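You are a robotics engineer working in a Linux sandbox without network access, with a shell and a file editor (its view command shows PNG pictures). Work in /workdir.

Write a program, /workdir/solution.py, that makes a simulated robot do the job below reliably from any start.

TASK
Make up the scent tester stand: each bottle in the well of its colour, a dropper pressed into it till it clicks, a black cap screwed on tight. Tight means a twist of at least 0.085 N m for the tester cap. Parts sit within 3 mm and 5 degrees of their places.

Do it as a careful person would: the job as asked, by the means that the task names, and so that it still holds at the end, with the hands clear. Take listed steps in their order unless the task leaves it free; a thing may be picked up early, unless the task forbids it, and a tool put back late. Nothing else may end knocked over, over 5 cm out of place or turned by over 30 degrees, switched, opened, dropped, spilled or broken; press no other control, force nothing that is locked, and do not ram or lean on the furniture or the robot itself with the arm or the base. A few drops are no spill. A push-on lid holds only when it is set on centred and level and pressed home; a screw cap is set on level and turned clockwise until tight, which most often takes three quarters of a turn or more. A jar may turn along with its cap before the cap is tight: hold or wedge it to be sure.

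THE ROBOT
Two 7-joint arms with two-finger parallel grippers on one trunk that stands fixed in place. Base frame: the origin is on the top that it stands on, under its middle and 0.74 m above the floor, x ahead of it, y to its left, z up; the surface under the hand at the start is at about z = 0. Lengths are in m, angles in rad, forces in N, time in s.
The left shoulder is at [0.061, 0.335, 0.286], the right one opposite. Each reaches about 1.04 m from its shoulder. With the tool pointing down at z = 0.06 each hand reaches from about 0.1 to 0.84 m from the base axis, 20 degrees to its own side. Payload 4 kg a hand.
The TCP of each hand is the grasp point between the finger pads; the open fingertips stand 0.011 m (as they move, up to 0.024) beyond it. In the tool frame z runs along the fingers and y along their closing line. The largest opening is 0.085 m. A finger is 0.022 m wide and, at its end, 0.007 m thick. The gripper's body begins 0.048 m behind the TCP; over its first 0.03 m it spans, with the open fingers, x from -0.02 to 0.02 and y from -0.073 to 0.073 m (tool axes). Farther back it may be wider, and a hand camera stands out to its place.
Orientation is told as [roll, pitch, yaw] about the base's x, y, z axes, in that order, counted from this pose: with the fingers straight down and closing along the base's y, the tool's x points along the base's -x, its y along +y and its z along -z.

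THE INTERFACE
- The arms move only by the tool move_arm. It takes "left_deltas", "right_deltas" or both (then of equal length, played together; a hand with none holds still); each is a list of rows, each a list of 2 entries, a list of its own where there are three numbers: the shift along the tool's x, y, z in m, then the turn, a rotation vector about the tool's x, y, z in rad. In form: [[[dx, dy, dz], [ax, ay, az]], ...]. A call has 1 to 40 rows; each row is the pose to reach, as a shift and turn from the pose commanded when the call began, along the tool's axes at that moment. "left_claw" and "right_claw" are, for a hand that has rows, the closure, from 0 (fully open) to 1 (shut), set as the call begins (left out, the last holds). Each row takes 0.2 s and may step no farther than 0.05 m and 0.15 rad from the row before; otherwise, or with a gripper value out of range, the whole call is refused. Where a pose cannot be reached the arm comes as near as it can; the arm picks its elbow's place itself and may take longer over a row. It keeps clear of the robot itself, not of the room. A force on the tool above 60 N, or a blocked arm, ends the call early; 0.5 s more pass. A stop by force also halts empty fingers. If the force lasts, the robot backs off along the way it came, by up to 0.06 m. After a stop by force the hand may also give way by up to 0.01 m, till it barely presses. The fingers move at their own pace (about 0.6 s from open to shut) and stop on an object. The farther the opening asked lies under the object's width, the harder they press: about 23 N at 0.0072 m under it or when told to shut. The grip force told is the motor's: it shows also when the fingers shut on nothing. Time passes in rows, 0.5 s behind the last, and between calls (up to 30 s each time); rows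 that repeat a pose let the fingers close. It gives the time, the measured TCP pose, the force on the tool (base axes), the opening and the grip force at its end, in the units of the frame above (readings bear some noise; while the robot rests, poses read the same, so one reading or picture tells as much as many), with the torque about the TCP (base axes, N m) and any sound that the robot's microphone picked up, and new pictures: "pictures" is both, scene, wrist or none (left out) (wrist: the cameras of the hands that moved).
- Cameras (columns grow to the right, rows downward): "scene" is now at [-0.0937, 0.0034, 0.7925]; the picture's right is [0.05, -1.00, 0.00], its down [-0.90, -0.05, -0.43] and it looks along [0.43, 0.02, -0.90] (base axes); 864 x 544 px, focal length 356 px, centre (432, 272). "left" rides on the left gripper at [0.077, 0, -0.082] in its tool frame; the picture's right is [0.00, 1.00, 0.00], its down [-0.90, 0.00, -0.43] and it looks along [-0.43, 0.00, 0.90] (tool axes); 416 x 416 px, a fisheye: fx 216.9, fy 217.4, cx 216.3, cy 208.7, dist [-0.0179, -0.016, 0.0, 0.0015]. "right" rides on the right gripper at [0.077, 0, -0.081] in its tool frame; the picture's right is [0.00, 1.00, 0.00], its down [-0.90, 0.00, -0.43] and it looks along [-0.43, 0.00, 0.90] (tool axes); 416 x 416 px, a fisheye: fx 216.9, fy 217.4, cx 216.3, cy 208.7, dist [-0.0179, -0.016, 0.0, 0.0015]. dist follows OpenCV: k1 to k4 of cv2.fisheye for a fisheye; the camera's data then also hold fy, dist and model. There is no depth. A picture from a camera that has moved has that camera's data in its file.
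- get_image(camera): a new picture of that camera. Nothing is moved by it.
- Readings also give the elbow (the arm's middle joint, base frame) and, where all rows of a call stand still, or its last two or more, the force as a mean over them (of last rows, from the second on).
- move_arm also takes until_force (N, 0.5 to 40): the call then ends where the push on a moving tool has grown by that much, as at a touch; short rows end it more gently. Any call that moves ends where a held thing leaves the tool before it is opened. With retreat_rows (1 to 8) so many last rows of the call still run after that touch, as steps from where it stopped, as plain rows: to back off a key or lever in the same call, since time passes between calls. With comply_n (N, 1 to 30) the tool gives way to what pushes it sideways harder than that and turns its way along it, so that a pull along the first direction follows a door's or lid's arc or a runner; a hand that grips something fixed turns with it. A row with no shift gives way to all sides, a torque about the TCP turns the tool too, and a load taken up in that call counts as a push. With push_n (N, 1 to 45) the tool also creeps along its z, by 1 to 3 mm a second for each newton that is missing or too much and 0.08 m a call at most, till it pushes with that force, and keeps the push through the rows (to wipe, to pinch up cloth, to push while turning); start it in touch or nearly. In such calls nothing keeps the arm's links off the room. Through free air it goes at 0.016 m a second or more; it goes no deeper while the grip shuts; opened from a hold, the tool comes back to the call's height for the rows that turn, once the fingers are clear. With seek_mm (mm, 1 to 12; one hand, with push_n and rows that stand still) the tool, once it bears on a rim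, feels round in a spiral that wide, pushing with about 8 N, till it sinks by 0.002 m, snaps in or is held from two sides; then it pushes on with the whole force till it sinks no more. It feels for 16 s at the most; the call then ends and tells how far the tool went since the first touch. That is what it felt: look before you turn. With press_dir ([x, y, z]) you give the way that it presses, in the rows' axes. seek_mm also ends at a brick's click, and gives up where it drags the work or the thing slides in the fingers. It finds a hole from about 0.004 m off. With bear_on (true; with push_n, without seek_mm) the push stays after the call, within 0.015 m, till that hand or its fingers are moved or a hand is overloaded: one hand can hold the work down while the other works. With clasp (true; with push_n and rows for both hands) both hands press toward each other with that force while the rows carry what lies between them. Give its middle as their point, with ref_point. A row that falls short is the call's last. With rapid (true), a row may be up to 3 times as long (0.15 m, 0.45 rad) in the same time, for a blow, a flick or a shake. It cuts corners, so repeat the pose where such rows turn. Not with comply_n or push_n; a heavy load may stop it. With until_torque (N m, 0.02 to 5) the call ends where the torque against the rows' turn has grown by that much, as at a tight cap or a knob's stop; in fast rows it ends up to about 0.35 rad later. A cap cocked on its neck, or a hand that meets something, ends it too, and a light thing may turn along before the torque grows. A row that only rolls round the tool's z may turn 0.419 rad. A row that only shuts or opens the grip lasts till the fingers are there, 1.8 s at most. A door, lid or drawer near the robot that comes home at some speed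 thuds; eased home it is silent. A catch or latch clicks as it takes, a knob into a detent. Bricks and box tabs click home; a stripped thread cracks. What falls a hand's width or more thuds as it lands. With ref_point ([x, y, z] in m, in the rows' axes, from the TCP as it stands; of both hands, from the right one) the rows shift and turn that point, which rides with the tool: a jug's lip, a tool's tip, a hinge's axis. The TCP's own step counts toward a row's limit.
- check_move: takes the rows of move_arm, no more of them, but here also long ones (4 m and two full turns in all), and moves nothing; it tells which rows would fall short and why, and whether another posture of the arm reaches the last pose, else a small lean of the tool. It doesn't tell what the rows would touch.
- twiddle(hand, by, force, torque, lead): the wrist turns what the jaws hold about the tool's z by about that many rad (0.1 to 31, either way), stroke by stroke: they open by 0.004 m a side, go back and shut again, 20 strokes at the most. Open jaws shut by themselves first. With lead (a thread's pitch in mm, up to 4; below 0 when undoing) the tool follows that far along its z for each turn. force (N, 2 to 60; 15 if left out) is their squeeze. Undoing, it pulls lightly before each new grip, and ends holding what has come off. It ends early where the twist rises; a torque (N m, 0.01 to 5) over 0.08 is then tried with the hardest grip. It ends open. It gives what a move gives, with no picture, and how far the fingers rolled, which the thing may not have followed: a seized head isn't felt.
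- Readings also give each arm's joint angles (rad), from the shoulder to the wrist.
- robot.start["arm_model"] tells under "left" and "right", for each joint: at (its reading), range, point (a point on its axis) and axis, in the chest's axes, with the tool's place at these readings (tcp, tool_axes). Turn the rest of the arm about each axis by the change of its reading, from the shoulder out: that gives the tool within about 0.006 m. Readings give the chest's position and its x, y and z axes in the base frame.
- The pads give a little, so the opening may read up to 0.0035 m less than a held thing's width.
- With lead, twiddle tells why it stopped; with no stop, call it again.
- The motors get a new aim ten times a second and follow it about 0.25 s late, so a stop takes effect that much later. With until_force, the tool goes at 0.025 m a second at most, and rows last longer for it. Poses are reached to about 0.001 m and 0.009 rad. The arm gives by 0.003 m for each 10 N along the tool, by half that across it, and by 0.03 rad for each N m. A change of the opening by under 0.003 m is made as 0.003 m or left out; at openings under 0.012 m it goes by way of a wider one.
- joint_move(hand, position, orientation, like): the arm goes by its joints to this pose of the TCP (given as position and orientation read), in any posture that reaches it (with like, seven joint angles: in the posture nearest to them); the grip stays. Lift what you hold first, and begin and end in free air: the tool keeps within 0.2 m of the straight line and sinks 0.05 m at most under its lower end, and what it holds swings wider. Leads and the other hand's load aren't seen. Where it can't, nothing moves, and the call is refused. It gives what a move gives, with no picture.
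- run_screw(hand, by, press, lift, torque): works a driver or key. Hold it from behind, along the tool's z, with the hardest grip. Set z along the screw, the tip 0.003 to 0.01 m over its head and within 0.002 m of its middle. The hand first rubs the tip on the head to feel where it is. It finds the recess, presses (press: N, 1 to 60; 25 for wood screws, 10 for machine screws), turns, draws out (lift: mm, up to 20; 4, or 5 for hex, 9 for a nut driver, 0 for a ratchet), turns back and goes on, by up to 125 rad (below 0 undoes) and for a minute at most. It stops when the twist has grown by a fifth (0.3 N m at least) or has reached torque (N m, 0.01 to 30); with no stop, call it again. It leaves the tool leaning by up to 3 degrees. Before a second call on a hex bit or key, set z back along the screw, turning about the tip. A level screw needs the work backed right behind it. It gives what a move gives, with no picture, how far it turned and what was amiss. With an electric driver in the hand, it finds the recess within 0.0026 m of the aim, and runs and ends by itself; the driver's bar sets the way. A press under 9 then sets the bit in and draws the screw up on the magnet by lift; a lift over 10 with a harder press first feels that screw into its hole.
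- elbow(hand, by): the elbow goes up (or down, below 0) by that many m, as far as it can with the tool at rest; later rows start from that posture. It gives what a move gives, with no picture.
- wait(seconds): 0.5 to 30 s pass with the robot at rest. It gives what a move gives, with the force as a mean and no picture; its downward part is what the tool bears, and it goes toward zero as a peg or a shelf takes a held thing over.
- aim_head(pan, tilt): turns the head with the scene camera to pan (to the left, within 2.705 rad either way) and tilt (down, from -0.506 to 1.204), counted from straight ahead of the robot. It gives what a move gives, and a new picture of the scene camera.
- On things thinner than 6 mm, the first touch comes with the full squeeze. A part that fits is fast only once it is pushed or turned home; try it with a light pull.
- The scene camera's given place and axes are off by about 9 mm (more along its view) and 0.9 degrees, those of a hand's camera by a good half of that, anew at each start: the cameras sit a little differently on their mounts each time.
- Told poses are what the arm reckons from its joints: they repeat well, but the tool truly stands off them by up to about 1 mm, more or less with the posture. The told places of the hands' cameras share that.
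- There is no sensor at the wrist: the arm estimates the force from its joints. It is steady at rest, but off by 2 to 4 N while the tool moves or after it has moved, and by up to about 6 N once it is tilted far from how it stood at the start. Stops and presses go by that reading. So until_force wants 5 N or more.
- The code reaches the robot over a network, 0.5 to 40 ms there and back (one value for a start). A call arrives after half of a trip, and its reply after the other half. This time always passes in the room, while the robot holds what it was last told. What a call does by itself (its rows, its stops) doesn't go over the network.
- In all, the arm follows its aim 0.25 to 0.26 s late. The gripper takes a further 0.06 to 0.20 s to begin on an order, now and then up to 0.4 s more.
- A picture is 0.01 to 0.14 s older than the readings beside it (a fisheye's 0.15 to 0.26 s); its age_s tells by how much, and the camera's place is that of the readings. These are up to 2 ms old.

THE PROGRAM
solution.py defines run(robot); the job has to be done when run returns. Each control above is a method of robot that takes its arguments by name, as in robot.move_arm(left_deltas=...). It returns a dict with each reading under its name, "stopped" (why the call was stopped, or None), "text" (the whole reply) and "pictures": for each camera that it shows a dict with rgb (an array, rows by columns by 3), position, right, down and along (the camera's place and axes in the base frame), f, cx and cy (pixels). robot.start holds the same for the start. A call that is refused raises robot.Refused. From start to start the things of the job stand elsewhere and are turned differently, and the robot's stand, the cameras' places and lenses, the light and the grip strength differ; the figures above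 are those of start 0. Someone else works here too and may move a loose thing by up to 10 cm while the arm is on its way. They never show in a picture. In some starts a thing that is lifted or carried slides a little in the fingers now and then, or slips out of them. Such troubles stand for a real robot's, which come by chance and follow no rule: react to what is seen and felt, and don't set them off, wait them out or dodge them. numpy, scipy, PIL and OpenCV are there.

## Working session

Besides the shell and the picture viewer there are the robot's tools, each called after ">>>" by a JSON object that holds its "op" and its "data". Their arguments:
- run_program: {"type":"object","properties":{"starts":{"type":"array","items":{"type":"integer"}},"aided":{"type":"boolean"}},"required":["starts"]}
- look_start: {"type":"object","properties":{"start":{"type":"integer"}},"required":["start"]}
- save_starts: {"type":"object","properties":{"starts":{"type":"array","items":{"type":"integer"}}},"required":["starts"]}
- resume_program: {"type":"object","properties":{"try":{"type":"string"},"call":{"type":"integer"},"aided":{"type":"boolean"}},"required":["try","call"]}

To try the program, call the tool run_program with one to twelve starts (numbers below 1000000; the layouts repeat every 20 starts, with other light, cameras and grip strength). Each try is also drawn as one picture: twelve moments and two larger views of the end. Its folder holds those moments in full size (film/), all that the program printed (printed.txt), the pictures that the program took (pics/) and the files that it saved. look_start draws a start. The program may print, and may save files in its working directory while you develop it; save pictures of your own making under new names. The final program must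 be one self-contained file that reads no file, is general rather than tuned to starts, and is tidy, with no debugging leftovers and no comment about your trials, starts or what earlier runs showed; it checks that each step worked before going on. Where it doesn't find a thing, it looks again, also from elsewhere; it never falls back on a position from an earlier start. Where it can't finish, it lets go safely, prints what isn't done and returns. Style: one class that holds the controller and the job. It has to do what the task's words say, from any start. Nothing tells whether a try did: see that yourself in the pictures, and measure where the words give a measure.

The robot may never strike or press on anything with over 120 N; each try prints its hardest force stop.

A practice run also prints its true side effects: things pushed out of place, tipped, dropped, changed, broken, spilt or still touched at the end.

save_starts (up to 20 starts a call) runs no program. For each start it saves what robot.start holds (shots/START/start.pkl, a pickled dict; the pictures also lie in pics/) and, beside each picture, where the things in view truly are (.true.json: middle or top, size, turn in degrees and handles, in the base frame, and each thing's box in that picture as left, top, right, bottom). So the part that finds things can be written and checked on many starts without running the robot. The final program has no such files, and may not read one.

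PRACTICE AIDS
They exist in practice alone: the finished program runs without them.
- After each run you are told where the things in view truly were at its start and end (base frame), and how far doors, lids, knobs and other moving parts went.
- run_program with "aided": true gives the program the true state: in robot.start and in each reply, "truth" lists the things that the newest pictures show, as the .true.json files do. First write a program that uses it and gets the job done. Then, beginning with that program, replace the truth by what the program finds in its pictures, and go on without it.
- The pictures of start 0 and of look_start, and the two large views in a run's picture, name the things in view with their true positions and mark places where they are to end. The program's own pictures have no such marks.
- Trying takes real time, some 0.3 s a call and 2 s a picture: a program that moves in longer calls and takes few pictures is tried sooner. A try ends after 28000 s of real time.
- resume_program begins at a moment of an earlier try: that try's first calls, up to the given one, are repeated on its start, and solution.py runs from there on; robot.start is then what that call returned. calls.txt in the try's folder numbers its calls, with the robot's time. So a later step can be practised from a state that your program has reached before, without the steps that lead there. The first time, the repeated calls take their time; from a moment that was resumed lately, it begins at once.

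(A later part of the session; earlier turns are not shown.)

```bash
cd /workdir; cat src/a_head.py src/b_optics.py
```

```text
"""Makes up the scent tester stand: bottles into their wells, then droppers, then caps.

Upright bottles are carried by one hand. A part that lies on its side is taken across its
foot by one hand and passed to the other, which holds it along its axis and sets it in from
above. Poses are 4 x 4 matrices; a part's own z points from its foot to its head.
"""
from functools import cache
from itertools import product
from types import SimpleNamespace as Data

import cv2
import numpy as np
from numpy.linalg import inv, norm
from scipy.spatial.transform import Rotation

X, Y, Z = np.eye(3)
HANDS = ('left', 'right')
OTHER = {'left': 'right', 'right': 'left'}
SIDE = {'left': 1, 'right': -1}
DOWN = np.diag([-1., 1., -1., 1.])
ACROSS = np.array([[0, 0, 1, 0], [0, -1, 0, 0], [1, 0, 0, 0], [0, 0, 0, 1.]])
ALONG = np.array([[0, 1, 0, 0], [1, 0, 0, 0], [0, 0, -1, 0], [0, 0, 0, 1.]])
STILL = [[0, 0, 0], [0, 0, 0]]
WIDEST = 0.085
TRAVEL_HEIGHT = 0.18
TRAVEL_FLOOR = 0.11
SWIVELS = np.array([0, -0.3, 0.3, -0.6, 0.6, -0.9, 0.9])
JOINT_LIMITS = np.array([2.9, 2.1, 2.6, 2.49, 2.6, 1.97, 2.85])
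CAP_TORQUE = 0.13
CAP_LEAD_MM = 3.0
CAP_TURN = (5.5, 16)
PROBES = [0.00085 * np.sqrt(step) * np.array([np.cos(2.4 * step), np.sin(2.4 * step), 0]) for step in range(2, 17)]
SIGHT = 0.42

TABLE = (0.85, 1.22)
CARD = Data(width=0.42, height=0.3, lean=0.6, setback=0.23)
WELLS = [(0.056 * index, 0.005) for index in range(-2, 3)]
TAGS = [(x, -0.026) for x, _ in WELLS]

# least: the agreement that all edges and the crosswise ones need for it to count as still there.
STAND = Data(half=(0.148, 0.04, 0.015), tags=TAGS, least=(0.35, 0.33))
BOARD = Data(half=(0.11, 0.02, 0.007), tags=[], least=(0.3, -1))

# solids: (round, from, to, half width) along the axis.
# rests: (height, tilt) of the ways in which it can stand or lie, the usual one first.
# edge, bite: where the giver's pad ends along the axis and how far it reaches past the axis.
# reach: the part's middle along the taker's tool.  seat: its middle when set in.  top: its top.
# slack: how far above its seat it may stop and still be in.  crease: the weight of inner edges.
# score: the edge agreement of a clear sighting.  least: the share of it that a known and a new
# thing need.  shade: this percentile of its pixels is at least so much darker than the table.
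PARTS = {
    'bottle': Data(half=(0.015, 0.015, 0.037), rests=((0.037, 0), (0.015, np.pi / 2)), edge=-0.016, bite=0.011,
                   foot_width=0.030, head_width=0.030, openings=(0.052, 0.04), reach=0.023,
                   seat=0.049, top=0.086, slack=0.006, crease=0, score=0.8, least=(0.55, 0.7), shade=(20, 0.3),
                   solids=((False, -0.036, 0.0168, 0.0145), (True, 0.0168, 0.0367, 0.0085))),
    'dropper': Data(half=(0.0085, 0.0085, 0.012), rests=((0.0076, 1.786), (0.01, 1.135), (0.012, 0)),
                    edge=-0.0065, bite=0.006, foot_width=0.0112, head_width=0.0128, openings=(0.028, 0.021), reach=0.024,
                    seat=0.091, top=0.103, slack=0.0043, crease=0.7, score=0.5, least=(0.3, 0.48), shade=(5, 0.12),
                    solids=((True, -0.012, -0.005, 0.0056), (True, -0.005, -0.003, 0.0085),
                            (True, -0.003, 0.0063, 0.0065), (True, 0.0063, 0.012, 0.00225))),
    'cap': Data(half=(0.013, 0.013, 0.0175), rests=((0.013, np.pi / 2), (0.0175, 0)), edge=-0.003, bite=0.0095,
                foot_width=0.0256, head_width=0.0256, openings=(0.043, 0.035), reach=0.0245,
                seat=0.095, top=0.113, slack=0.005, crease=0.3, score=1.35, least=(0.33, 0.58), shade=(40, 0.6),
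                solids=((True, -0.0171, 0.0171, 0.0128),)),
}
KINDS = tuple(PARTS)
LABEL = Data(bore=0.0058, fields=((0.0129, -0.033, 0.0132), (0.0113, -0.0082, 0.0085)))


def shift(offset):
    pose = np.eye(4)
    pose[:3, 3] = offset
    return pose


def turn(vector):
    pose = np.eye(4)
    pose[:3, :3] = Rotation.from_rotvec(vector).as_matrix()
    return pose


def nudge(numbers):
    """The pose that a shift and a rotation vector lead to."""
    return shift(numbers[:3]) @ turn(numbers[3:6])


def flat(x, y, yaw, z=0.0):
    return shift([x, y, z]) @ turn(yaw * Z)


def slid(pose, numbers):
    """A pose shifted over the table and turned on the spot."""
    return shift(pose[:3, 3]) @ flat(*numbers) @ shift(-pose[:3, 3]) @ pose


def moved(pose, points):
    return np.asarray(points) @ pose[:3, :3].T + pose[:3, 3]


def unit(vectors):
    return vectors / (norm(vectors, axis=-1, keepdims=True) + 1e-12)


def among(thing, things):
    return any(thing is other for other in things)


def heading(vector):
    return np.arctan2(vector[1], vector[0])


def wrapped(angle):
    return (angle + np.pi) % (2 * np.pi) - np.pi


def between(start, end):
    """The shift and the rotation vector that lead from one pose to another, in its axes."""
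    step = inv(start) @ end
    return step[:3, 3], Rotation.from_matrix(step[:3, :3]).as_rotvec()


def zyz(matrices):
    return np.stack([np.arctan2(matrices[..., 1, 2], matrices[..., 0, 2]),
                     np.arccos(np.clip(matrices[..., 2, 2], -1, 1)),
                     np.arctan2(matrices[..., 2, 1], -matrices[..., 2, 0])], -1)


def rest_pose(rest, x, y, yaw):
    """A part at rest on the table; unless it is upright, its head points toward yaw and its own x down."""
    height, tilt = rest
    return flat(x, y, yaw, height) @ turn(tilt * Y)


def is_upright(pose):
    return abs(pose[2, 2]) > 0.7


def rest_yaw(pose):
    return heading(pose[:3, 0 if is_upright(pose) else 2])


def rested(kind, pose):
    """How a part comes to rest that is let go at this pose just above the table."""
    rest = min(PARTS[kind].rests, key=lambda rest: abs(np.cos(rest[1]) - pose[2, 2]))
    return rest_pose(rest, *pose[:2, 3], rest_yaw(pose))


def approach(goal, height):
    """The poses by which a goal is approached: at travelling height, just above it, and itself."""
    return [shift(max(TRAVEL_HEIGHT - goal[2, 3], height) * Z) @ goal, shift(height * Z) @ goal, goal]


def block(pose, half, radius=0.0):
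    """An obstacle: a box, grown by a radius, as one row of numbers."""
    return np.r_[pose[:3, :3].ravel(), pose[:3, 3], half, radius]


def ball_blocks(balls):
    return [block(shift(ball[:3]), (0, 0, 0), ball[3]) for ball in balls]


def gaps(balls, blocks):
    """The distance from each ball (x, y, z, radius) to the nearest obstacle."""
    blocks = np.asarray(blocks)
    axes = blocks[:, :9].reshape(-1, 3, 3)
    local = balls[..., :3] @ np.hstack(axes) - np.einsum('mi,mij->mj', blocks[:, 9:12], axes).ravel()
    beyond = np.abs(local.reshape(*balls.shape[:-1], -1, 3)) - blocks[:, 12:15]
    distance = norm(np.maximum(beyond, 0), axis=-1) + np.minimum(beyond.max(-1), 0)
    return (distance - blocks[:, 15]).min(-1) - balls[..., 3]


def placed(poses, balls):
    """Balls given in a tool's frame, at each of the tool's poses."""
    poses = np.asarray(poses)
    centres = np.einsum('nij,mj->nmi', poses[:, :3, :3], balls[:, :3]) + poses[:, None, :3, 3]
    return np.dstack([centres, np.tile(balls[:, 3], (len(poses), 1))])


def tip_reach(opening):
    """How far the fingertips stand beyond the TCP."""
    return np.sqrt(0.05715 ** 2 - (0.0372 - (WIDEST - opening) / 2) ** 2) - 0.0324


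def finger_balls(opening):
    tip, half = tip_reach(opening), opening / 2
    balls = [(x, half + 0.0035, tip - back, 0.0036)
             for x, back in product((-0.008, 0, 0.008), (0.003, 0.011))]
    balls += [(x, half + 0.006, tip - back, 0.0065) for x, back in product((-0.005, 0.005), (0.02, 0.03))]
    return np.array(balls + [(x, -y, z, r) for x, y, z, r in balls])


def body_balls(opening):
    """The finger links, the gripper's body and what is mounted on it."""
    tip, half = tip_reach(opening), opening / 2
    balls = [(x, half + out, tip - back, 0.011)
             for x, (out, back) in product((-0.009, 0.009), ((0.008, 0.042), (0.021, 0.051)))]
    balls += [(0, half / 2 + 0.038, tip - 0.072, 0.016), (0, 0.054, tip - 0.092, 0.016),
              (0, 0.018, -0.08, 0.03), (0.056, 0.024, -0.165, 0.03)]
    balls += [(x, -y, z, r) for x, y, z, r in balls]
    balls += [(0, 0, -back, 0.044) for back in (0.115, 0.15, 0.19, 0.23, 0.27)]
    return np.array(balls + [(0.08, 0, -0.092, 0.026), (0.05, 0, -0.11, 0.025), (-0.04, 0, -0.125, 0.02)])


def hand_balls(opening, held=None):
    balls = np.vstack([finger_balls(opening), body_balls(opening)])
    if held is None:
        return balls
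    wide, _, long = PARTS[held.kind].half
    ends = moved(held.offset, [(wide - long) * Z, (long - wide) * Z])
    return np.vstack([balls, np.c_[ends, [1.2 * wide] * 2]])


def lowest_tip(pose, opening):
    corners = [(x, side * (width / 2 + 0.007), tip_reach(width))
               for x, side, width in product((-0.011, 0.011), (-1, 1), opening)]
    return moved(pose, corners)[:, 2].min()


def project(view, points):
    """The pixels at which points of the base frame show."""
    local = (np.asarray(points) - view.pose[:3, 3]) @ view.pose[:3, :3]
    if view.dist is None:
        return local[..., :2] / np.maximum(local[..., 2:], 1e-3) * view.focal + view.centre
    radius = norm(local[..., :2], axis=-1, keepdims=True) + 1e-12
    angle = np.minimum(np.arctan2(radius, local[..., 2:]), 1.5)
    return local[..., :2] / radius * angle * np.polyval(view.dist, angle ** 2) * view.focal + view.centre


def sample(image, pixels):
    """The image's values at any array of pixels; zero outside of it."""
    flatter = np.asarray(pixels, np.float32).reshape(-1, 2)
    padded = np.vstack([flatter, np.zeros((1024 - len(flatter) % 1024, 2), np.float32)]).reshape(-1, 1024, 2)
    values = cv2.remap(image, padded, None, cv2.INTER_LINEAR).reshape(-1, *image.shape[2:])
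    return values[:len(flatter)].reshape(pixels.shape[:-1] + image.shape[2:])


def plane_grid(xs, ys, z):
    return np.stack(np.broadcast_arrays(xs[:, None], ys[None, :], z), -1)


def blur(image, sigma):
    return cv2.GaussianBlur(image, (0, 0), sigma)


def spread(image, rows, columns):
    return cv2.dilate(image, np.ones((rows, columns), np.uint8))


def edge_field(rgb):
    """How clearly an edge runs through each pixel and which way, as a vector of the doubled angle."""
    down, right = np.gradient(blur(rgb, 0.7), axis=(0, 1))
    field = np.dstack([(right ** 2 - down ** 2).mean(2), 2 * (right * down).mean(2)])
    slope = np.sqrt(norm(field, axis=2)) + 1e-6
    field /= (slope * (blur(slope, 2.5) + 1.5))[..., None]
    return field - blur(field, 5)


def line(start, end, spacing):
    """An edge: points along it, each with the piece of it that the point stands for."""
    count = int(norm(end - start) / spacing) + 1
    piece = np.tile((end - start) / count, (count, 1))
    return np.c_[start + piece * (np.arange(count)[:, None] + 0.5), piece]


def polygon(corners, spacing):
    return np.vstack([line(start, end, spacing) for start, end in zip(corners, np.roll(corners, -1, 0))])


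def rectangle(middle, half, spacing):
    return polygon(np.array([(1, 1, 0), (-1, 1, 0), (-1, -1, 0), (1, -1, 0)]) * (*half[:2], 0) + middle, spacing)


def circle(height, radius, spacing):
    angles = np.linspace(0, 2 * np.pi, int(2 * np.pi * radius / spacing) + 2)[1:]
    x, y, step = radius * np.cos(angles), radius * np.sin(angles), angles[0]
    return np.c_[x, y, np.full_like(x, height), -y * step, x * step, 0 * x]


@cache
def rims(kind):
    """The edges of a part's solids that do not depend on where it is seen from."""
    spacing, edges = PARTS[kind].half[0] / 6, []
    for is_round, low, high, half in PARTS[kind].solids:
        for height in (low, high):
            edges.append(circle(height, half, spacing) if is_round else rectangle(height * Z, (half, half), spacing))
        for x, y in () if is_round else product((-half, half), repeat=2):
            edges.append(line(np.array((x, y, low)), np.array((x, y, high)), spacing))
    return np.vstack(edges)


@cache
def bottle_marks(quarter):
    """The mouth of a bottle, or the label and its name field on one of the four sides."""
    if quarter is None:
        return circle(PARTS['bottle'].solids[-1][2], LABEL.bore, 0.002)
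    face = turn(quarter * np.pi / 2 * Z)
    return np.vstack([polygon(moved(face, [(0.015, -half, low), (0.015, half, low), (0.015, half, high),
                                           (0.015, -half, high)]), 0.003) for half, low, high in LABEL.fields])


def cast(kind, eye, sights):
    """How far along rays from the eye a part is met, and its normals there; all in the part's axes."""
    depth, normals = np.full(len(sights), np.inf), np.zeros_like(sights)
    for is_round, low, high, half in PARTS[kind].solids:
        crossings = (np.array([[(-half, -half, low)], [(half, half, high)]]) - eye) / (sights + 1e-12)
        near, far = crossings.min(0), crossings.max(0)
        if is_round:
            slant = (sights[:, :2] ** 2).sum(1, keepdims=True) + 1e-12
            middle = -sights[:, :2] @ eye[:2, None] / slant
            root = np.sqrt(np.maximum(middle ** 2 - (eye[:2] @ eye[:2] - half ** 2) / slant, 0))
            near[:, :2], far[:, :2] = middle - root, middle + root
        entry = near.max(1)
        hit = (entry < far.min(1) - 0.0007) & (entry < depth)
        depth[hit] = entry[hit]
        normals[hit] = np.where(near[hit, 2:] == entry[hit, None], Z,
                                (eye + sights[hit] * entry[hit, None]) * (1, 1, 0) / half)
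    return depth, normals


def outline(kind, view, pose):
    """The edges of a part at this pose that show in the view; creases count for less than its contour."""
    part, eye = PARTS[kind], moved(inv(pose), view.pose[:3, 3])
    edges = [rims(kind)]
    for (is_round, low, high, half), side in product(part.solids, (-1, 1)):
        if is_round and norm(eye[:2]) > half:
            angle = heading(eye) + side * np.arccos(half / norm(eye[:2]))
            foot = np.array((half * np.cos(angle), half * np.sin(angle), low))
            edges.append(line(foot, foot + (high - low) * Z, part.half[0] / 6))
    edges = np.vstack(edges)
    behind = cast(kind, eye, unit(edges[:, :3] - eye))[0] - norm(edges[:, :3] - eye, axis=1)
    edges[behind < 0.0005, 3:] *= part.crease
    edges = [edges[(behind > -0.0005) & edges[:, 3:].any(1)]]
    if kind == 'bottle':
        facing = unit(eye) @ np.array([X, Y, -X, -Y, Z]).T - np.r_[[0.015] * 4, 0.037] / norm(eye)
        edges += [bottle_marks(quarter) for quarter, slope in zip((0, 1, 2, 3, None), facing) if slope > 0.15]
    return np.vstack(edges)


def drawn(view, pose, edges):
    """Where edges show in the picture: their pixels, their normals and their lengths there."""
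    pixels, ends = project(view, moved(pose, [edges[:, :3], edges[:, :3] + edges[:, 3:]]))
    return pixels, unit(ends - pixels)[:, ::-1] * (1, -1), norm(ends - pixels, axis=1)


def response(field, pixels, normals):
    """How well the picture's edges at these pixels agree with these normals."""
    values, (x, y) = sample(field, pixels), np.moveaxis(normals, -1, 0)
    return values[..., 0] * (x * x - y * y) + values[..., 1] * 2 * x * y


def agreement(view, pose, edges):
    """How well the picture bears the edges out, and what share of them is in sight."""
    pixels, normals, lengths = drawn(view, pose, edges)
    weights = lengths * sample(view.clear, pixels)
    return response(view.edges, pixels, normals) @ weights / (weights.sum() + 1), weights.sum() / lengths.sum()


def matches(view, pose, edges, reach, slide):
    """How far off, along its normal, the picture shows each piece of the edges, and how surely."""
    pixels, normals, lengths = drawn(view, pose, edges)
    shifts = square(slide).reshape(-1, 1, 2)
    start = shifts[(response(view.soft, pixels + shifts, normals) @ lengths).argmax()]
    tried = np.linspace(-reach, reach, 25)[:, None]
    scores = response(view.edges, pixels + start + tried[..., None] * normals, normals)
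    misses = tried[(scores * (1 - 0.4 * (tried / reach) ** 2)).argmax(0), 0] + (start * normals).sum(1)
    weights = np.clip(scores.max(0) - 0.2, 0, 1) * np.minimum(lengths, 3) * sample(view.clear, pixels + start)
    return pixels, normals, misses, weights


def fit(sights, spreads, reaches, slide=0):
    """Finds the numbers, each about within its spread, that lay shapes onto the edges in pictures.

    A sight is a view, a shape (edges, or a kind of part) and a function from the numbers to its pose.
    """
    spreads = np.array(spreads, float)
    numbers = np.zeros(len(spreads))
    for reach in reaches:
        rows = []
        for view, shape, place in sights:
            pose = place(numbers)
            edges = outline(shape, view, pose) if isinstance(shape, str) else shape
            pixels, normals, misses, weights = matches(view, pose, edges, reach, slide)
            nudged = project(view, [moved(place(numbers + step), edges[:, :3]) for step in 1e-6 * np.eye(len(spreads))])
            rows.append(np.c_[misses, weights, ((nudged - pixels) * normals).sum(2).T / 1e-6])
        rows = np.vstack(rows)
        misses, weights, slopes = rows[:, 0], rows[:, 1], rows[:, 2:]
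        change, slide = np.zeros(len(spreads)), 0
        for tolerance in reach * np.array([10, 1, 0.5, 0.25, 0.25]):
            pull = slopes.T * weights / (1 + ((misses - slopes @ change) / tolerance) ** 2)
            change = np.linalg.solve(pull @ slopes + np.diag(spreads ** -2), pull @ misses - numbers / spreads ** 2)
        numbers = numbers + change
    return numbers


def cover(view, blocks, margin=0.0):
    """Marks the pixels that show none of the obstacles."""
    mask = np.ones(view.colour.shape[:2], np.float32)
    cube = np.array(list(product((-1, 0, 1), repeat=3)))
    for row in blocks:
        pieces = np.int32(row[12:15] / 0.04) + 1
        half = row[12:15] / pieces
        for middle in product(*[range(1 - count, count, 2) for count in pieces]):
            corners = (np.unique((cube + middle) * half, axis=0) @ row[:9].reshape(3, 3).T + row[9:12])[:, None]
            points = (corners + unit(cube) * (1.06 * row[15] + margin)).reshape(-1, 3)
            points = points[unit(points - view.pose[:3, 3]) @ view.pose[:3, 2] > 0.15]
            if len(points) > 2:
                cv2.fillConvexPoly(mask, cv2.convexHull(np.int32(project(view, points).round().clip(-3000, 3000))), 0)
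    return mask


def masked(view, blocks):
    """A view in which the pixels that show these obstacles do not count."""
    mask = cover(view, blocks, 0.001)
    return Data(**vars(view) | {'clear': view.clear * mask, 'soft': view.soft * mask[..., None]})


def rays(view):
    """The direction in which each pixel of a fisheye looks."""
    offsets = (np.dstack(np.indices(view.grey.shape)[::-1]) - view.centre) / view.focal
    angles = np.linspace(0, 1.5, 100)
    angle = np.interp(norm(offsets, axis=2), angles * np.polyval(view.dist, angles ** 2), angles)[..., None]
    return np.float32(np.dstack([unit(offsets) * np.sin(angle), np.cos(angle)]) @ view.pose[:3, :3].T)


def tones(tone, table):
    """How each pixel's colour differs from that of the bare table around it."""
    for darkest in (0.8, 0.4):
        bare = table * (tone.mean(2) > -darkest) * (np.ptp(tone, axis=2) < darkest / 2)
        small = cv2.resize(np.dstack([tone * bare[..., None], bare]), None, fx=0.25, fy=0.25, interpolation=cv2.INTER_AREA)
        small = cv2.resize(blur(small, 4) + 0.05 * blur(small, 12), tone.shape[1::-1])
        tone = tone - small[..., :3] / (small[..., 3:] + 1e-3)
    return tone


def card_edges():
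    """The rim of the instruction card and the lines that are printed on it."""
    half = CARD.width / 2
    return np.vstack([line(np.array((0, -half, z)), np.array((0, half, z)), 0.006) for z in (0, 0.138, 0.267, CARD.height)]
                     + [line(np.array((0, y, 0)), np.array((0, y, 0.267)), 0.006) for y in (-half, -0.067, 0.067, half)])


def top_edges(fixture):
    """The edges on the top of the stand or the board."""
    top = 2 * fixture.half[2]
    return np.vstack([rectangle(top * Z, fixture.half, 0.004)]
                     + [rectangle((*tag, top), (0.024, 0.01), 0.004) for tag in fixture.tags])


def foot_edges(fixture, view, pose):
    """The lower edges of those sides of the stand or the board that face a view."""
    edges = rectangle(0 * Z, fixture.half, 0.004)
    return edges[(np.cross(edges[:, 3:], Z) * (moved(inv(pose), view.pose[:3, 3]) - edges[:, :3])).sum(1) > 0]


def pad_edges(opening):
    """The light strips on the sides of the finger pads that face the hand's camera."""
    tip = tip_reach(opening) - 0.0044
    strip = np.array([(0.011, opening / 2 + out, tip - back)
                      for out, back in ((0.0018, 0), (0.0065, 0), (0.0065, 0.0337), (0.0018, 0.0337))])
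    return np.vstack([polygon(strip * (1, side, 1), 0.0012) for side in (1, -1)])


def peaks(image, least, size):
    """The pixels at which an image has its highest local maxima, highest first."""
    rows, columns = np.nonzero((image >= spread(image, size, size)) & (image > least))
    return np.c_[columns, rows][np.argsort(-image[rows, columns])]


def silhouette(view, kind, pose):
    """Marks the pixels that a part at this pose covers."""
    mask = np.zeros(view.grey.shape, np.float32)
    for is_round, low, high, half in PARTS[kind].solids:
        ends = [circle(z, half, half / 3) if is_round else rectangle(z * Z, (half, half), half / 3) for z in (low, high)]
        cv2.fillConvexPoly(mask, cv2.convexHull(np.int32(project(view, moved(pose, np.vstack(ends)[:, :3])).round())), 1)
    return mask


def square(radius, step=1.0):
    """A square of pixel offsets, rows by columns."""
    return plane_grid(*[np.arange(-radius, radius + 0.01, step)] * 2, 0)[..., 1::-1]


def showing(view, mask, kind, pose):
    """The share of a part's outline that falls on a mask."""
    pixels, _, lengths = drawn(view, pose, outline(kind, view, pose))
    return sample(mask, pixels) @ lengths / lengths.sum()


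def match_edges(view, kind, pose, radius):
    """How well a part's edges fit the picture at best when they are shifted, and that shift."""
    pixels, normals, lengths = drawn(view, pose, outline(kind, view, pose))
    shifts = square(radius, 1.5).reshape(-1, 1, 2)
    scores = response(view.soft, pixels + shifts, normals) @ lengths / lengths.sum()
    return scores.max(), shifts[scores.argmax(), 0]


def match_shading(view, kind, pose, radius):
    """The share of the fine shading that a pale part explains at best, in whatever light, and its shift."""
    eye, pixel = view.pose[:3, 3], project(view, pose[:3, 3])
    size = int(view.focal[0] * 0.016 / norm(pose[:3, 3] - eye)) + 4
    shape = (2 * size + 1, 2 * size + 1, -1)
    depth, normals = cast(kind, moved(inv(pose), eye), sample(view.rays, pixel + square(size)).reshape(-1, 3) @ pose[:3, :3])
    body = np.float32(depth < np.inf).reshape(shape)
    layers = blur(np.float32(np.dstack([body, normals.reshape(shape), (1 - body) * blur(body, size / 4)[..., None]])), 0.8)
    layers = np.linalg.svd((layers - blur(layers, 1.5)).reshape(-1, 5), full_matrices=False)[0].reshape(shape)
    patch = sample(view.detail, pixel + square(size + radius))
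    patch = np.tanh(patch / (2.5 * patch[radius:-radius, radius:-radius].std() + 1e-6))
    explained = sum(cv2.matchTemplate(patch, layer, cv2.TM_CCORR) ** 2 for layer in cv2.split(layers))
    return explained.max() / ((patch[radius // 2:-radius // 2, radius // 2:-radius // 2] ** 2).sum() + 1e-6), square(radius).reshape(-1, 2)[explained.argmax()]


def onto(view, pose, anchor, pixel):
    """The pose, shifted over the table until the point on its axis at the anchor shows at the pixel."""
    eye, sight, point = view.pose[:3, 3], sample(view.rays, pixel.clip(0, len(view.rays) - 1)), moved(pose, anchor * Z)
    return shift((eye + sight * (point[2] - eye[2]) / min(sight[2], -0.1) - point) * (1, 1, 0)) @ pose


def align(view, pose, edges, slide, doubt=0.02):
    """Fits a large thing on the table to a view, starting from a pose that is off by some pixels."""
    pose = slid(pose, fit([(view, edges, lambda numbers: slid(pose, numbers))],
                          (doubt, doubt, 8 * doubt), (5, 3, 2, 1.5), slide))
    score, share = agreement(view, pose, edges)
    return Data(pose=pose, score=score, share=share)


def settle(view, kind, pose, slide=0):
    """Fits a part on the table to a view, starting from a pose that is nearly right."""
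    pose = slid(pose, fit([(view, kind, lambda numbers: slid(pose, numbers))], (0.003, 0.003, 0.15), (2.5, 1.5, 1), slide))
    score, share = agreement(view, pose, outline(kind, view, pose))
    tone = view.tone[spread(silhouette(view, kind, pose), 3, 3) * view.clear > 0].mean(1)
    percent, depth = PARTS[kind].shade
    sure = min(share / 0.6, 1) * np.clip(-np.percentile(np.r_[tone, 0], percent) / depth, 0, 1)
    return Data(kind=kind, pose=pose, worth=sure * score / PARTS[kind].score, sure=sure,
                distance=norm(pose[:3, 3] - view.pose[:3, 3]))


def search(view, kind, rest, pixel):
    """Finds the pose on the table at which a part that shows near a pixel fits best, resting this way."""
    upright, match = rest[1] == 0, match_shading if kind == 'dropper' else match_edges
    turns = (np.pi / 2 if kind == 'bottle' else 0.1) if upright else np.pi if kind == 'cap' else 2 * np.pi
    anchor, radius = 0.025 * (kind == 'bottle'), int(0.011 * view.focal[0] / max(sample(view.range, pixel), 0.08)) + 2
    poses = [onto(view, rest_pose(rest, 0, 0, yaw), anchor, pixel) for yaw in np.arange(0, turns - 0.01, np.pi / 20)]
    scores, shifts = map(np.array, zip(*[match(view, kind, pose, radius) for pose in poses]))
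    tops = [index for index in np.argsort(-scores) if scores[index] >= scores[[index - 1, (index + 1) % len(poses)]].max()]
    best = max((settle(view, kind, onto(view, poses[index], anchor, pixel + shifts[index]))
                for index in tops[:1 if kind == 'dropper' else 3]), key=lambda sighting: sighting.worth)
    if kind == 'dropper':
        rivals = scores[[pose[:3, 2] @ best.pose[:3, 2] < 0.6 for pose in poses]]
        best.worth = (best.worth + best.sure * scores.max() / best.distance / 0.85) / 2
        best.lead = 1 - rivals.max(initial=0) / (scores.max() + 1e-6)
    best.worth *= 1 if rest == PARTS[kind].rests[0] else 0.85
    return best


def recognise(view, kinds, pixel):
    """The best fit near a pixel of any of these kinds of part, however it rests."""
    return max((search(view, kind, rest, pixel) for kind in kinds for rest in PARTS[kind].rests),
               key=lambda sighting: sighting.worth)


def tint(view, points):
    """The colour at points of the base frame, as seen against that of the table."""
    return np.median(sample(view.colour, project(view, points)).reshape(-1, 3), axis=0) - view.white


def hue(view, points):
    colour = tint(view, points)
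    return colour - colour.mean()


def label_clue(view, pose):
    """The hue of a bottle's label, the longer the better it shows."""
    clue, field = np.zeros(3), plane_grid(np.linspace(-0.03, -0.012, 5), np.linspace(-0.009, 0.009, 5), 0.015)[..., ::-1]
    for quarter in range(4):
        face = pose @ turn(quarter * np.pi / 2 * Z)
        points = moved(face, field)
        toward = view.pose[:3, 3] - points[2, 2]
        if sample(view.clear, project(view, points)).mean() > 0.9:
            clue += hue(view, points) * max(unit(toward) @ face[:3, 0] - 0.12, 0) / norm(toward)
    return clue


def mouth_clue(view, pose):
    """A vector toward a cap's closed end, which is lighter than its mouth; the longer the surer."""
    eye, (radius, _, long) = moved(inv(pose), view.pose[:3, 3]), PARTS['cap'].half
    end = np.sign(eye[2])
    disc = moved(pose, np.vstack([circle(end * long, ring, 0.002)[:, :3] for ring in (0.002, 0.004, 0.006)]))
    side = moved(pose, [(radius * np.cos(angle), radius * np.sin(angle), z)
                        for angle, z in product(heading(eye) + np.linspace(-0.9, 0.9, 7), np.linspace(-0.012, 0.012, 5))])
    wall = np.percentile(sample(view.grey, project(view, side)), 10) - view.white.mean()
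    weight = max((abs(eye[2]) - long) / (eye @ eye) - 0.7, 0) * (sample(view.clear, project(view, disc)).mean() > 0.7)
    return end * pose[:3, 2] * weight * np.clip(2 * tint(view, disc).mean() - wall + 2.2, -1, 1)


def dark_seeds(view):
    """The middles of dark patches that are large enough for a cap or a bottle's shoulder."""
    dark = cv2.morphologyEx(np.uint8((blur(view.tone.mean(2), 1) < -0.6) * view.free), cv2.MORPH_CLOSE, np.ones((3, 3)))
    return peaks(blur(cv2.distanceTransform(dark, cv2.DIST_L2, 5) * view.range / view.focal[0], 1), 0.005, 9)


def pale_seeds(view):
    """The places at which pale ground shows shading that runs more than one way."""
    pale = cv2.erode(view.pale * view.free, np.ones((7, 7)), borderValue=0)
    fine, coarse = (blur(view.grey * pale, sigma) / (blur(pale, sigma) + 1e-3) for sigma in (1, 2.5))
    down, right = np.array(np.gradient(fine - coarse)) * cv2.erode(pale, np.ones((3, 3)))
    across, along, mixed = (blur(values, 4) for values in (right * right, down * down, right * down))
    weaker = (across + along - np.hypot(across - along, 2 * mixed)) * pale
    return peaks(weaker, 6 * np.median(weaker[pale > 0]), 15)[:12] if pale.any() else []
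```

```bash
cd /workdir; cat src/c_motion.py
```

```text
class TesterStand:
    """The controller and the job."""

    def __init__(self, robot):
        self.robot = robot
        self.state = robot.start
        self.random = np.random.default_rng(0)
        self.arms = {hand: self.arm_model(hand) for hand in HANDS}
        self.held = dict.fromkeys(HANDS)
        self.mounts = {}
        self.corner = self.card = self.stand = self.board = self.tags = None
        self.things = []
        self.last_place, self.lost = np.array([0.3, 0.0]), None
        self.failed, self.faults = [], []
        self.sounds = ''
        self.trying = None
        self.finished = False
        self.level = [0] * len(WELLS)

    # Kinematics

    def arm_model(self, hand):
        model, chest = self.state['arm_model'][hand], np.array(self.state['chest position'])
        points = np.array(model['point']) + chest
        twists = np.zeros((7, 4, 4))
        for twist, axis, point in zip(twists, unit(np.array(model['axis'])), points):
            twist[:3, :3] = np.cross(np.eye(3), axis)
            twist[:3, 3] = -np.cross(axis, point)
        tool = shift(np.array(model['tcp']) + chest)
        tool[:3, :3] = np.array(model['tool_axes']).T
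        side = SIDE[hand]
        return Data(at=np.array(model['at']), points=points, twists=twists, tool=tool,
                    shoulder=np.r_[points[0, :2], points[1, 2]],
                    signs=np.array([-side, 1, side, 1, side, 1, side]),
                    upper=norm(points[3] - points[1]), fore=norm(points[5] - points[3]),
                    last=norm(tool[:3, 3] - points[5]))

    def forward(self, hand, postures):
        """The tool's poses and the joints' places for a list of postures."""
        arm = self.arms[hand]
        angles = (np.asarray(postures) - arm.at)[:, :, None, None]
        steps = np.eye(4) + np.sin(angles) * arm.twists + (1 - np.cos(angles)) * (arm.twists @ arm.twists)
        chain, joints = np.eye(4), []
        for index, point in enumerate(arm.points):
            chain = chain @ steps[:, index]
            joints.append(chain[:, :3, :3] @ point + chain[:, :3, 3])
        return chain @ arm.tool, np.stack(joints, 1)

    def inverse(self, hand, poses):
        """A posture for each pose and elbow swivel; NaN where the arm cannot take it."""
        arm = self.arms[hand]
        poses = np.repeat(np.asarray(poses), len(SWIVELS), axis=0)
        swivel = np.tile(SWIVELS, len(poses) // len(SWIVELS))[:, None]
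        wrist = poses[:, :3, 3] - arm.last * poses[:, :3, 2] - arm.shoulder
        for _ in range(3):
            span, along = norm(wrist, axis=1, keepdims=True), unit(wrist)
            up = unit(Z - along * along[:, 2:])
            out = np.cos(swivel) * up + np.sin(swivel) * np.cross(along, up)
            cosine = np.clip((arm.upper ** 2 + span ** 2 - arm.fore ** 2) / (2 * arm.upper * span), -1, 0.999)
            upper = cosine * along + np.sqrt(1 - cosine ** 2) * out
            fore = unit(wrist - arm.upper * upper)
            hinge = unit(np.cross(upper, fore))
            first = zyz(np.stack([np.cross(hinge, upper), hinge, upper], -1))
            back = np.abs(first[:, 2]) > np.pi / 2
            first[back] = first[back] * (1, -1, 1) + (np.pi, 0, np.pi)
            elbow = np.arccos(np.clip((upper * fore).sum(1), -1, 1))
            forearm = np.stack([np.cross(hinge, fore), hinge, fore], 1)
            last = zyz(forearm @ poses[:, :3, :3] * (-1, -1, 1))
            postures = wrapped(np.c_[first, elbow, last] * arm.signs)
            miss = poses[:, :3, 3] - self.forward(hand, postures)[0][:, :3, 3]
            wrist = wrist + miss
        postures[(norm(miss, axis=1) > 0.003) | (np.abs(postures) > JOINT_LIMITS).any(1)
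                 | (postures[:, 3] < 0.25)] = np.nan
        return postures.reshape(-1, len(SWIVELS), 7)

    def pose(self, hand):
        pose = shift(self.state[hand + '_position'])
        pose[:3, :3] = Rotation.from_euler('xyz', self.state[hand + '_orientation']).as_matrix()
        return pose @ DOWN

    def posture(self, hand):
        return np.array(self.state[hand + '_joint angles'])

    def width(self, hand):
        return self.state[hand + '_grip_width']

    # Clearance

    def link_balls(self, hand, postures):
        joints = self.forward(hand, postures)[1]
        shoulder, elbow, wrist = joints[:, 1], joints[:, 3], joints[:, 5]
        centres = [shoulder + (elbow - shoulder) * part for part in (0.4, 0.55, 0.7, 0.85, 1)]
        centres += [elbow + (wrist - elbow) * part for part in (0.2, 0.4, 0.6, 0.8, 1)]
        radii = [0.055] * 3 + [0.07, 0.07, 0.06] + [0.05] * 3 + [0.055]
        return np.dstack([np.stack(centres, 1), np.tile(radii, (len(joints), 1))])

    def arm_balls(self, hand, postures):
        tool = placed(self.forward(hand, postures)[0], hand_balls(self.width(hand), self.held[hand]))
        return np.concatenate([self.link_balls(hand, postures), tool], 1)

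    def arm_blocks(self, hand):
        return ball_blocks(self.arm_balls(hand, [self.posture(hand)])[0])

    def columns(self):
        """The columns on which the arms stand."""
        return [row for arm in self.arms.values() for row in (
            block(shift(arm.shoulder), (0, 0, 0), 0.068),
            block(shift(arm.shoulder * (1, 1, 0.5)), (0, 0, arm.shoulder[2] / 2), 0.049))]

    def room(self):
        """The walls, the card, the trunk and the arms' columns."""
        back, left = self.corner
        blocks = [block(shift([back + 0.5, 0, 0]), (0.5, 2, 2)), block(shift([0, left + 0.5, 0]), (2, 0.5, 2)),
                  block(shift([-0.1, 0, 0.5]), (0.11, 0.02, 0.5), 0.02), block(shift(0.0475 * Z), (0.07, 0.028, 0.0475)),
                  block(np.eye(4), (0.02, 0.02, 0.01), 0.03)] + self.columns()
        if self.card is None:
            return blocks + [block(self.card_pose(back - CARD.setback, left - TABLE[1] / 2, 0),
                                   (0.02, 1, CARD.height), 0.01)]
        return blocks + [block(self.card @ shift(CARD.height / 2 * Z), (0, CARD.width / 2, CARD.height / 2), 0.01)]

    @staticmethod
    def card_pose(x, y, yaw):
        return flat(x, y, yaw) @ turn(CARD.lean * Y)

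    def seat(self, well, height):
        return self.stand @ shift([*WELLS[well], height])

    def clutter(self, but_thing=None, but_well=None):
        """The room and all that stands on the table."""
        return (self.room() + self.stand_blocks(but_well) + self.board_blocks()
                + [block(thing.pose, PARTS[thing.kind].half) for thing in self.things if thing is not but_thing])

    def stations(self, hand, poses):
        """The best run of postures through the poses with its cost, or None."""
        runs = self.inverse(hand, poses).transpose(1, 0, 2)
        steps = np.abs(np.diff(runs, axis=1, prepend=runs[:, :1])).max((1, 2))
        usable = steps < 1.5
        if not usable.any():
            return None
        runs = runs[usable]
        clear = gaps(self.link_balls(hand, runs.reshape(-1, 7)), self.room()).reshape(len(runs), -1).min(1)
        slack = (JOINT_LIMITS - np.abs(runs)).min((1, 2))
        cost = (0.4 * np.abs(SWIVELS[usable]) + 0.08 * np.abs(runs[:, 0] - self.posture(hand)).max(1)
                + 8 * np.maximum(0.08 - clear, 0) + 1.5 * np.maximum(0.3 - slack, 0)
                + np.maximum(0.7 - runs[:, :, 3].min(1), 0) + np.where(clear > 0.005, 0, np.inf))
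        best = cost.argmin()
        return Data(hand=hand, poses=poses, postures=runs[best], cost=cost[best]) if cost[best] < np.inf else None

    # Motion

    def command(self, control, **arguments):
        """Calls the robot, and notices a thing that has left the fingers."""
        self.state = getattr(self.robot, control)(**arguments)
        self.sounds += str(self.state.get('heard', ''))
        for hand in HANDS:
            held = self.held[hand]
            if held is not None and self.width(hand) < 0.6 * held.width:
                self.held[hand], self.lost = None, self.pose(hand)[:2, 3]
                raise RuntimeError(f'the {held.kind} slipped out of the {hand} hand')
        return self.state

    def rows(self, hand, poses, pace=0.035, spin=0.14):
        start = last = self.pose(hand)
        rows = []
        for pose in poses:
            offset, rotation = between(last, pose)
            count = int(max(norm(offset) / pace, norm(rotation) / spin)) + 1
            for part in np.arange(1, count + 1) / count:
                step = between(start, last @ shift(offset * part) @ turn(rotation * part))
                rows.append([vector.tolist() for vector in step])
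            last = pose
        return rows

    def glide(self, hand, *poses, **options):
        """Moves the tool along straight lines; tells whether it was stopped."""
        return self.command('move_arm', **{hand + '_deltas': self.rows(hand, poses)}, **options)['stopped']

    def reach(self, hand, *poses, **options):
        """Moves the tool along straight lines that have to be free."""
        stopped = self.glide(hand, *poses, **options)
        offset, rotation = between(self.pose(hand), poses[-1])
        if norm(offset) > 0.004 or norm(rotation) > 0.04:
            raise RuntimeError(f'the {hand} hand fell short: {stopped}')

    def press(self, hand, force, rows=5, **options):
        return self.command('move_arm', **{hand + '_deltas': [STILL] * rows}, push_n=force, **options)

    def set_opening(self, hand, opening):
        if opening == 0 or abs(opening - self.width(hand)) > 0.002:
            self.command('move_arm', **{hand + '_deltas': [STILL], hand + '_claw': max(0, 1 - opening / WIDEST)})
        return self.width(hand)

    def let_go(self, hand, opening):
        self.held[hand] = None
        self.set_opening(hand, opening)

    def rise(self, hand):
        """Draws the hand straight up to where it can travel."""
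        pose = self.pose(hand)
        if pose[2, 3] < TRAVEL_HEIGHT - 0.025:
            self.glide(hand, shift((TRAVEL_HEIGHT - pose[2, 3]) * Z) @ pose)

    def route(self, hand, goal):
        """Postures that lead to the goal clear of everything, or None."""
        start = self.posture(hand)
        blocks = self.room() + self.arm_blocks(OTHER[hand]) + [block(np.eye(4), (2, 2, TRAVEL_FLOOR))]
        needed = np.minimum(gaps(self.arm_balls(hand, [start, goal]), blocks).min() - 0.002, 0.005)

        def free(first, last):
            count = int(np.abs(last - first).max() / 0.1) + 2
            return all(gaps(self.arm_balls(hand, part), blocks).min() > needed
                       for part in np.array_split(np.linspace(first, last, count), count // 8 + 1))

        if free(start, goal):
            return [goal]
        noise = self.random.normal(size=(300, 7)) * (0.3, 0.25, 0.2, 0.3, 0.2, 0.3, 0) - (0, 0.2, 0, 0, 0, 0, 0)
        vias = np.clip(start + (goal - start) * self.random.random((300, 7)) + noise, -JOINT_LIMITS, JOINT_LIMITS)
        vias = vias[np.argsort(norm(vias - start, axis=1) + norm(vias - goal, axis=1))]
        return next(([via, goal] for via in vias if free(via, via) and free(start, via) and free(via, goal)), None)

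    def swing(self, hand, route, pose=None):
        """Follows a route by the joints, in legs short enough to be taken directly."""
        legs = []
        for first, last in zip([self.posture(hand)] + route, route):
            legs += list(np.linspace(first, last, int(np.abs(last - first).max() / 2) + 2)[1:])
        poses = list(self.forward(hand, legs)[0])
        if pose is not None:
            poses[-1] = pose
        for posture, target in zip(legs, poses):
            orientation = Rotation.from_matrix((target @ DOWN)[:3, :3]).as_euler('xyz')
            reply = self.command('joint_move', hand=hand, position=target[:3, 3].tolist(),
                                 orientation=orientation.tolist(), like=posture.tolist())
            if reply['stopped']:
                raise RuntimeError(f'the {hand} arm was stopped on its way: {reply["stopped"]}')

    def park(self, hand):
        """Raises the arm out of the way of the other arm and of the head's camera."""
        posture = np.r_[np.array([0.3 * SIDE[hand], -0.25, 0, 1.35, 0, 1.5]) * self.arms[hand].signs[:6],
                        np.clip(self.posture(hand)[6], -2.6, 2.6)]
        if np.abs(posture - self.posture(hand)).max() > 0.15:
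            self.rise(hand)
            route = self.route(hand, posture)
            if route is None:
                raise RuntimeError(f'the {hand} arm has no way to its parking place')
            self.swing(hand, route)

    def travel(self, run, meeting=False):
        """Takes an arm to the first pose of a run; the other arm makes room for the whole run."""
        hand, other = run.hand, OTHER[run.hand]
        self.rise(hand)
        crowded = not meeting and gaps(self.arm_balls(hand, run.postures), self.arm_blocks(other)).min() < 0.06
        route = None if crowded else self.route(hand, run.postures[0])
        if route is None and not meeting:
            self.park(other)
            route = self.route(hand, run.postures[0])
        if route is None:
            raise RuntimeError(f'the {hand} arm finds no free way')
        self.swing(hand, route, run.poses[0])

    def can_reach(self, hand, *poses):
        reply = self.robot.check_move(**{hand + '_deltas': self.rows(hand, poses)})
        return 'fall short' not in reply['text']
```

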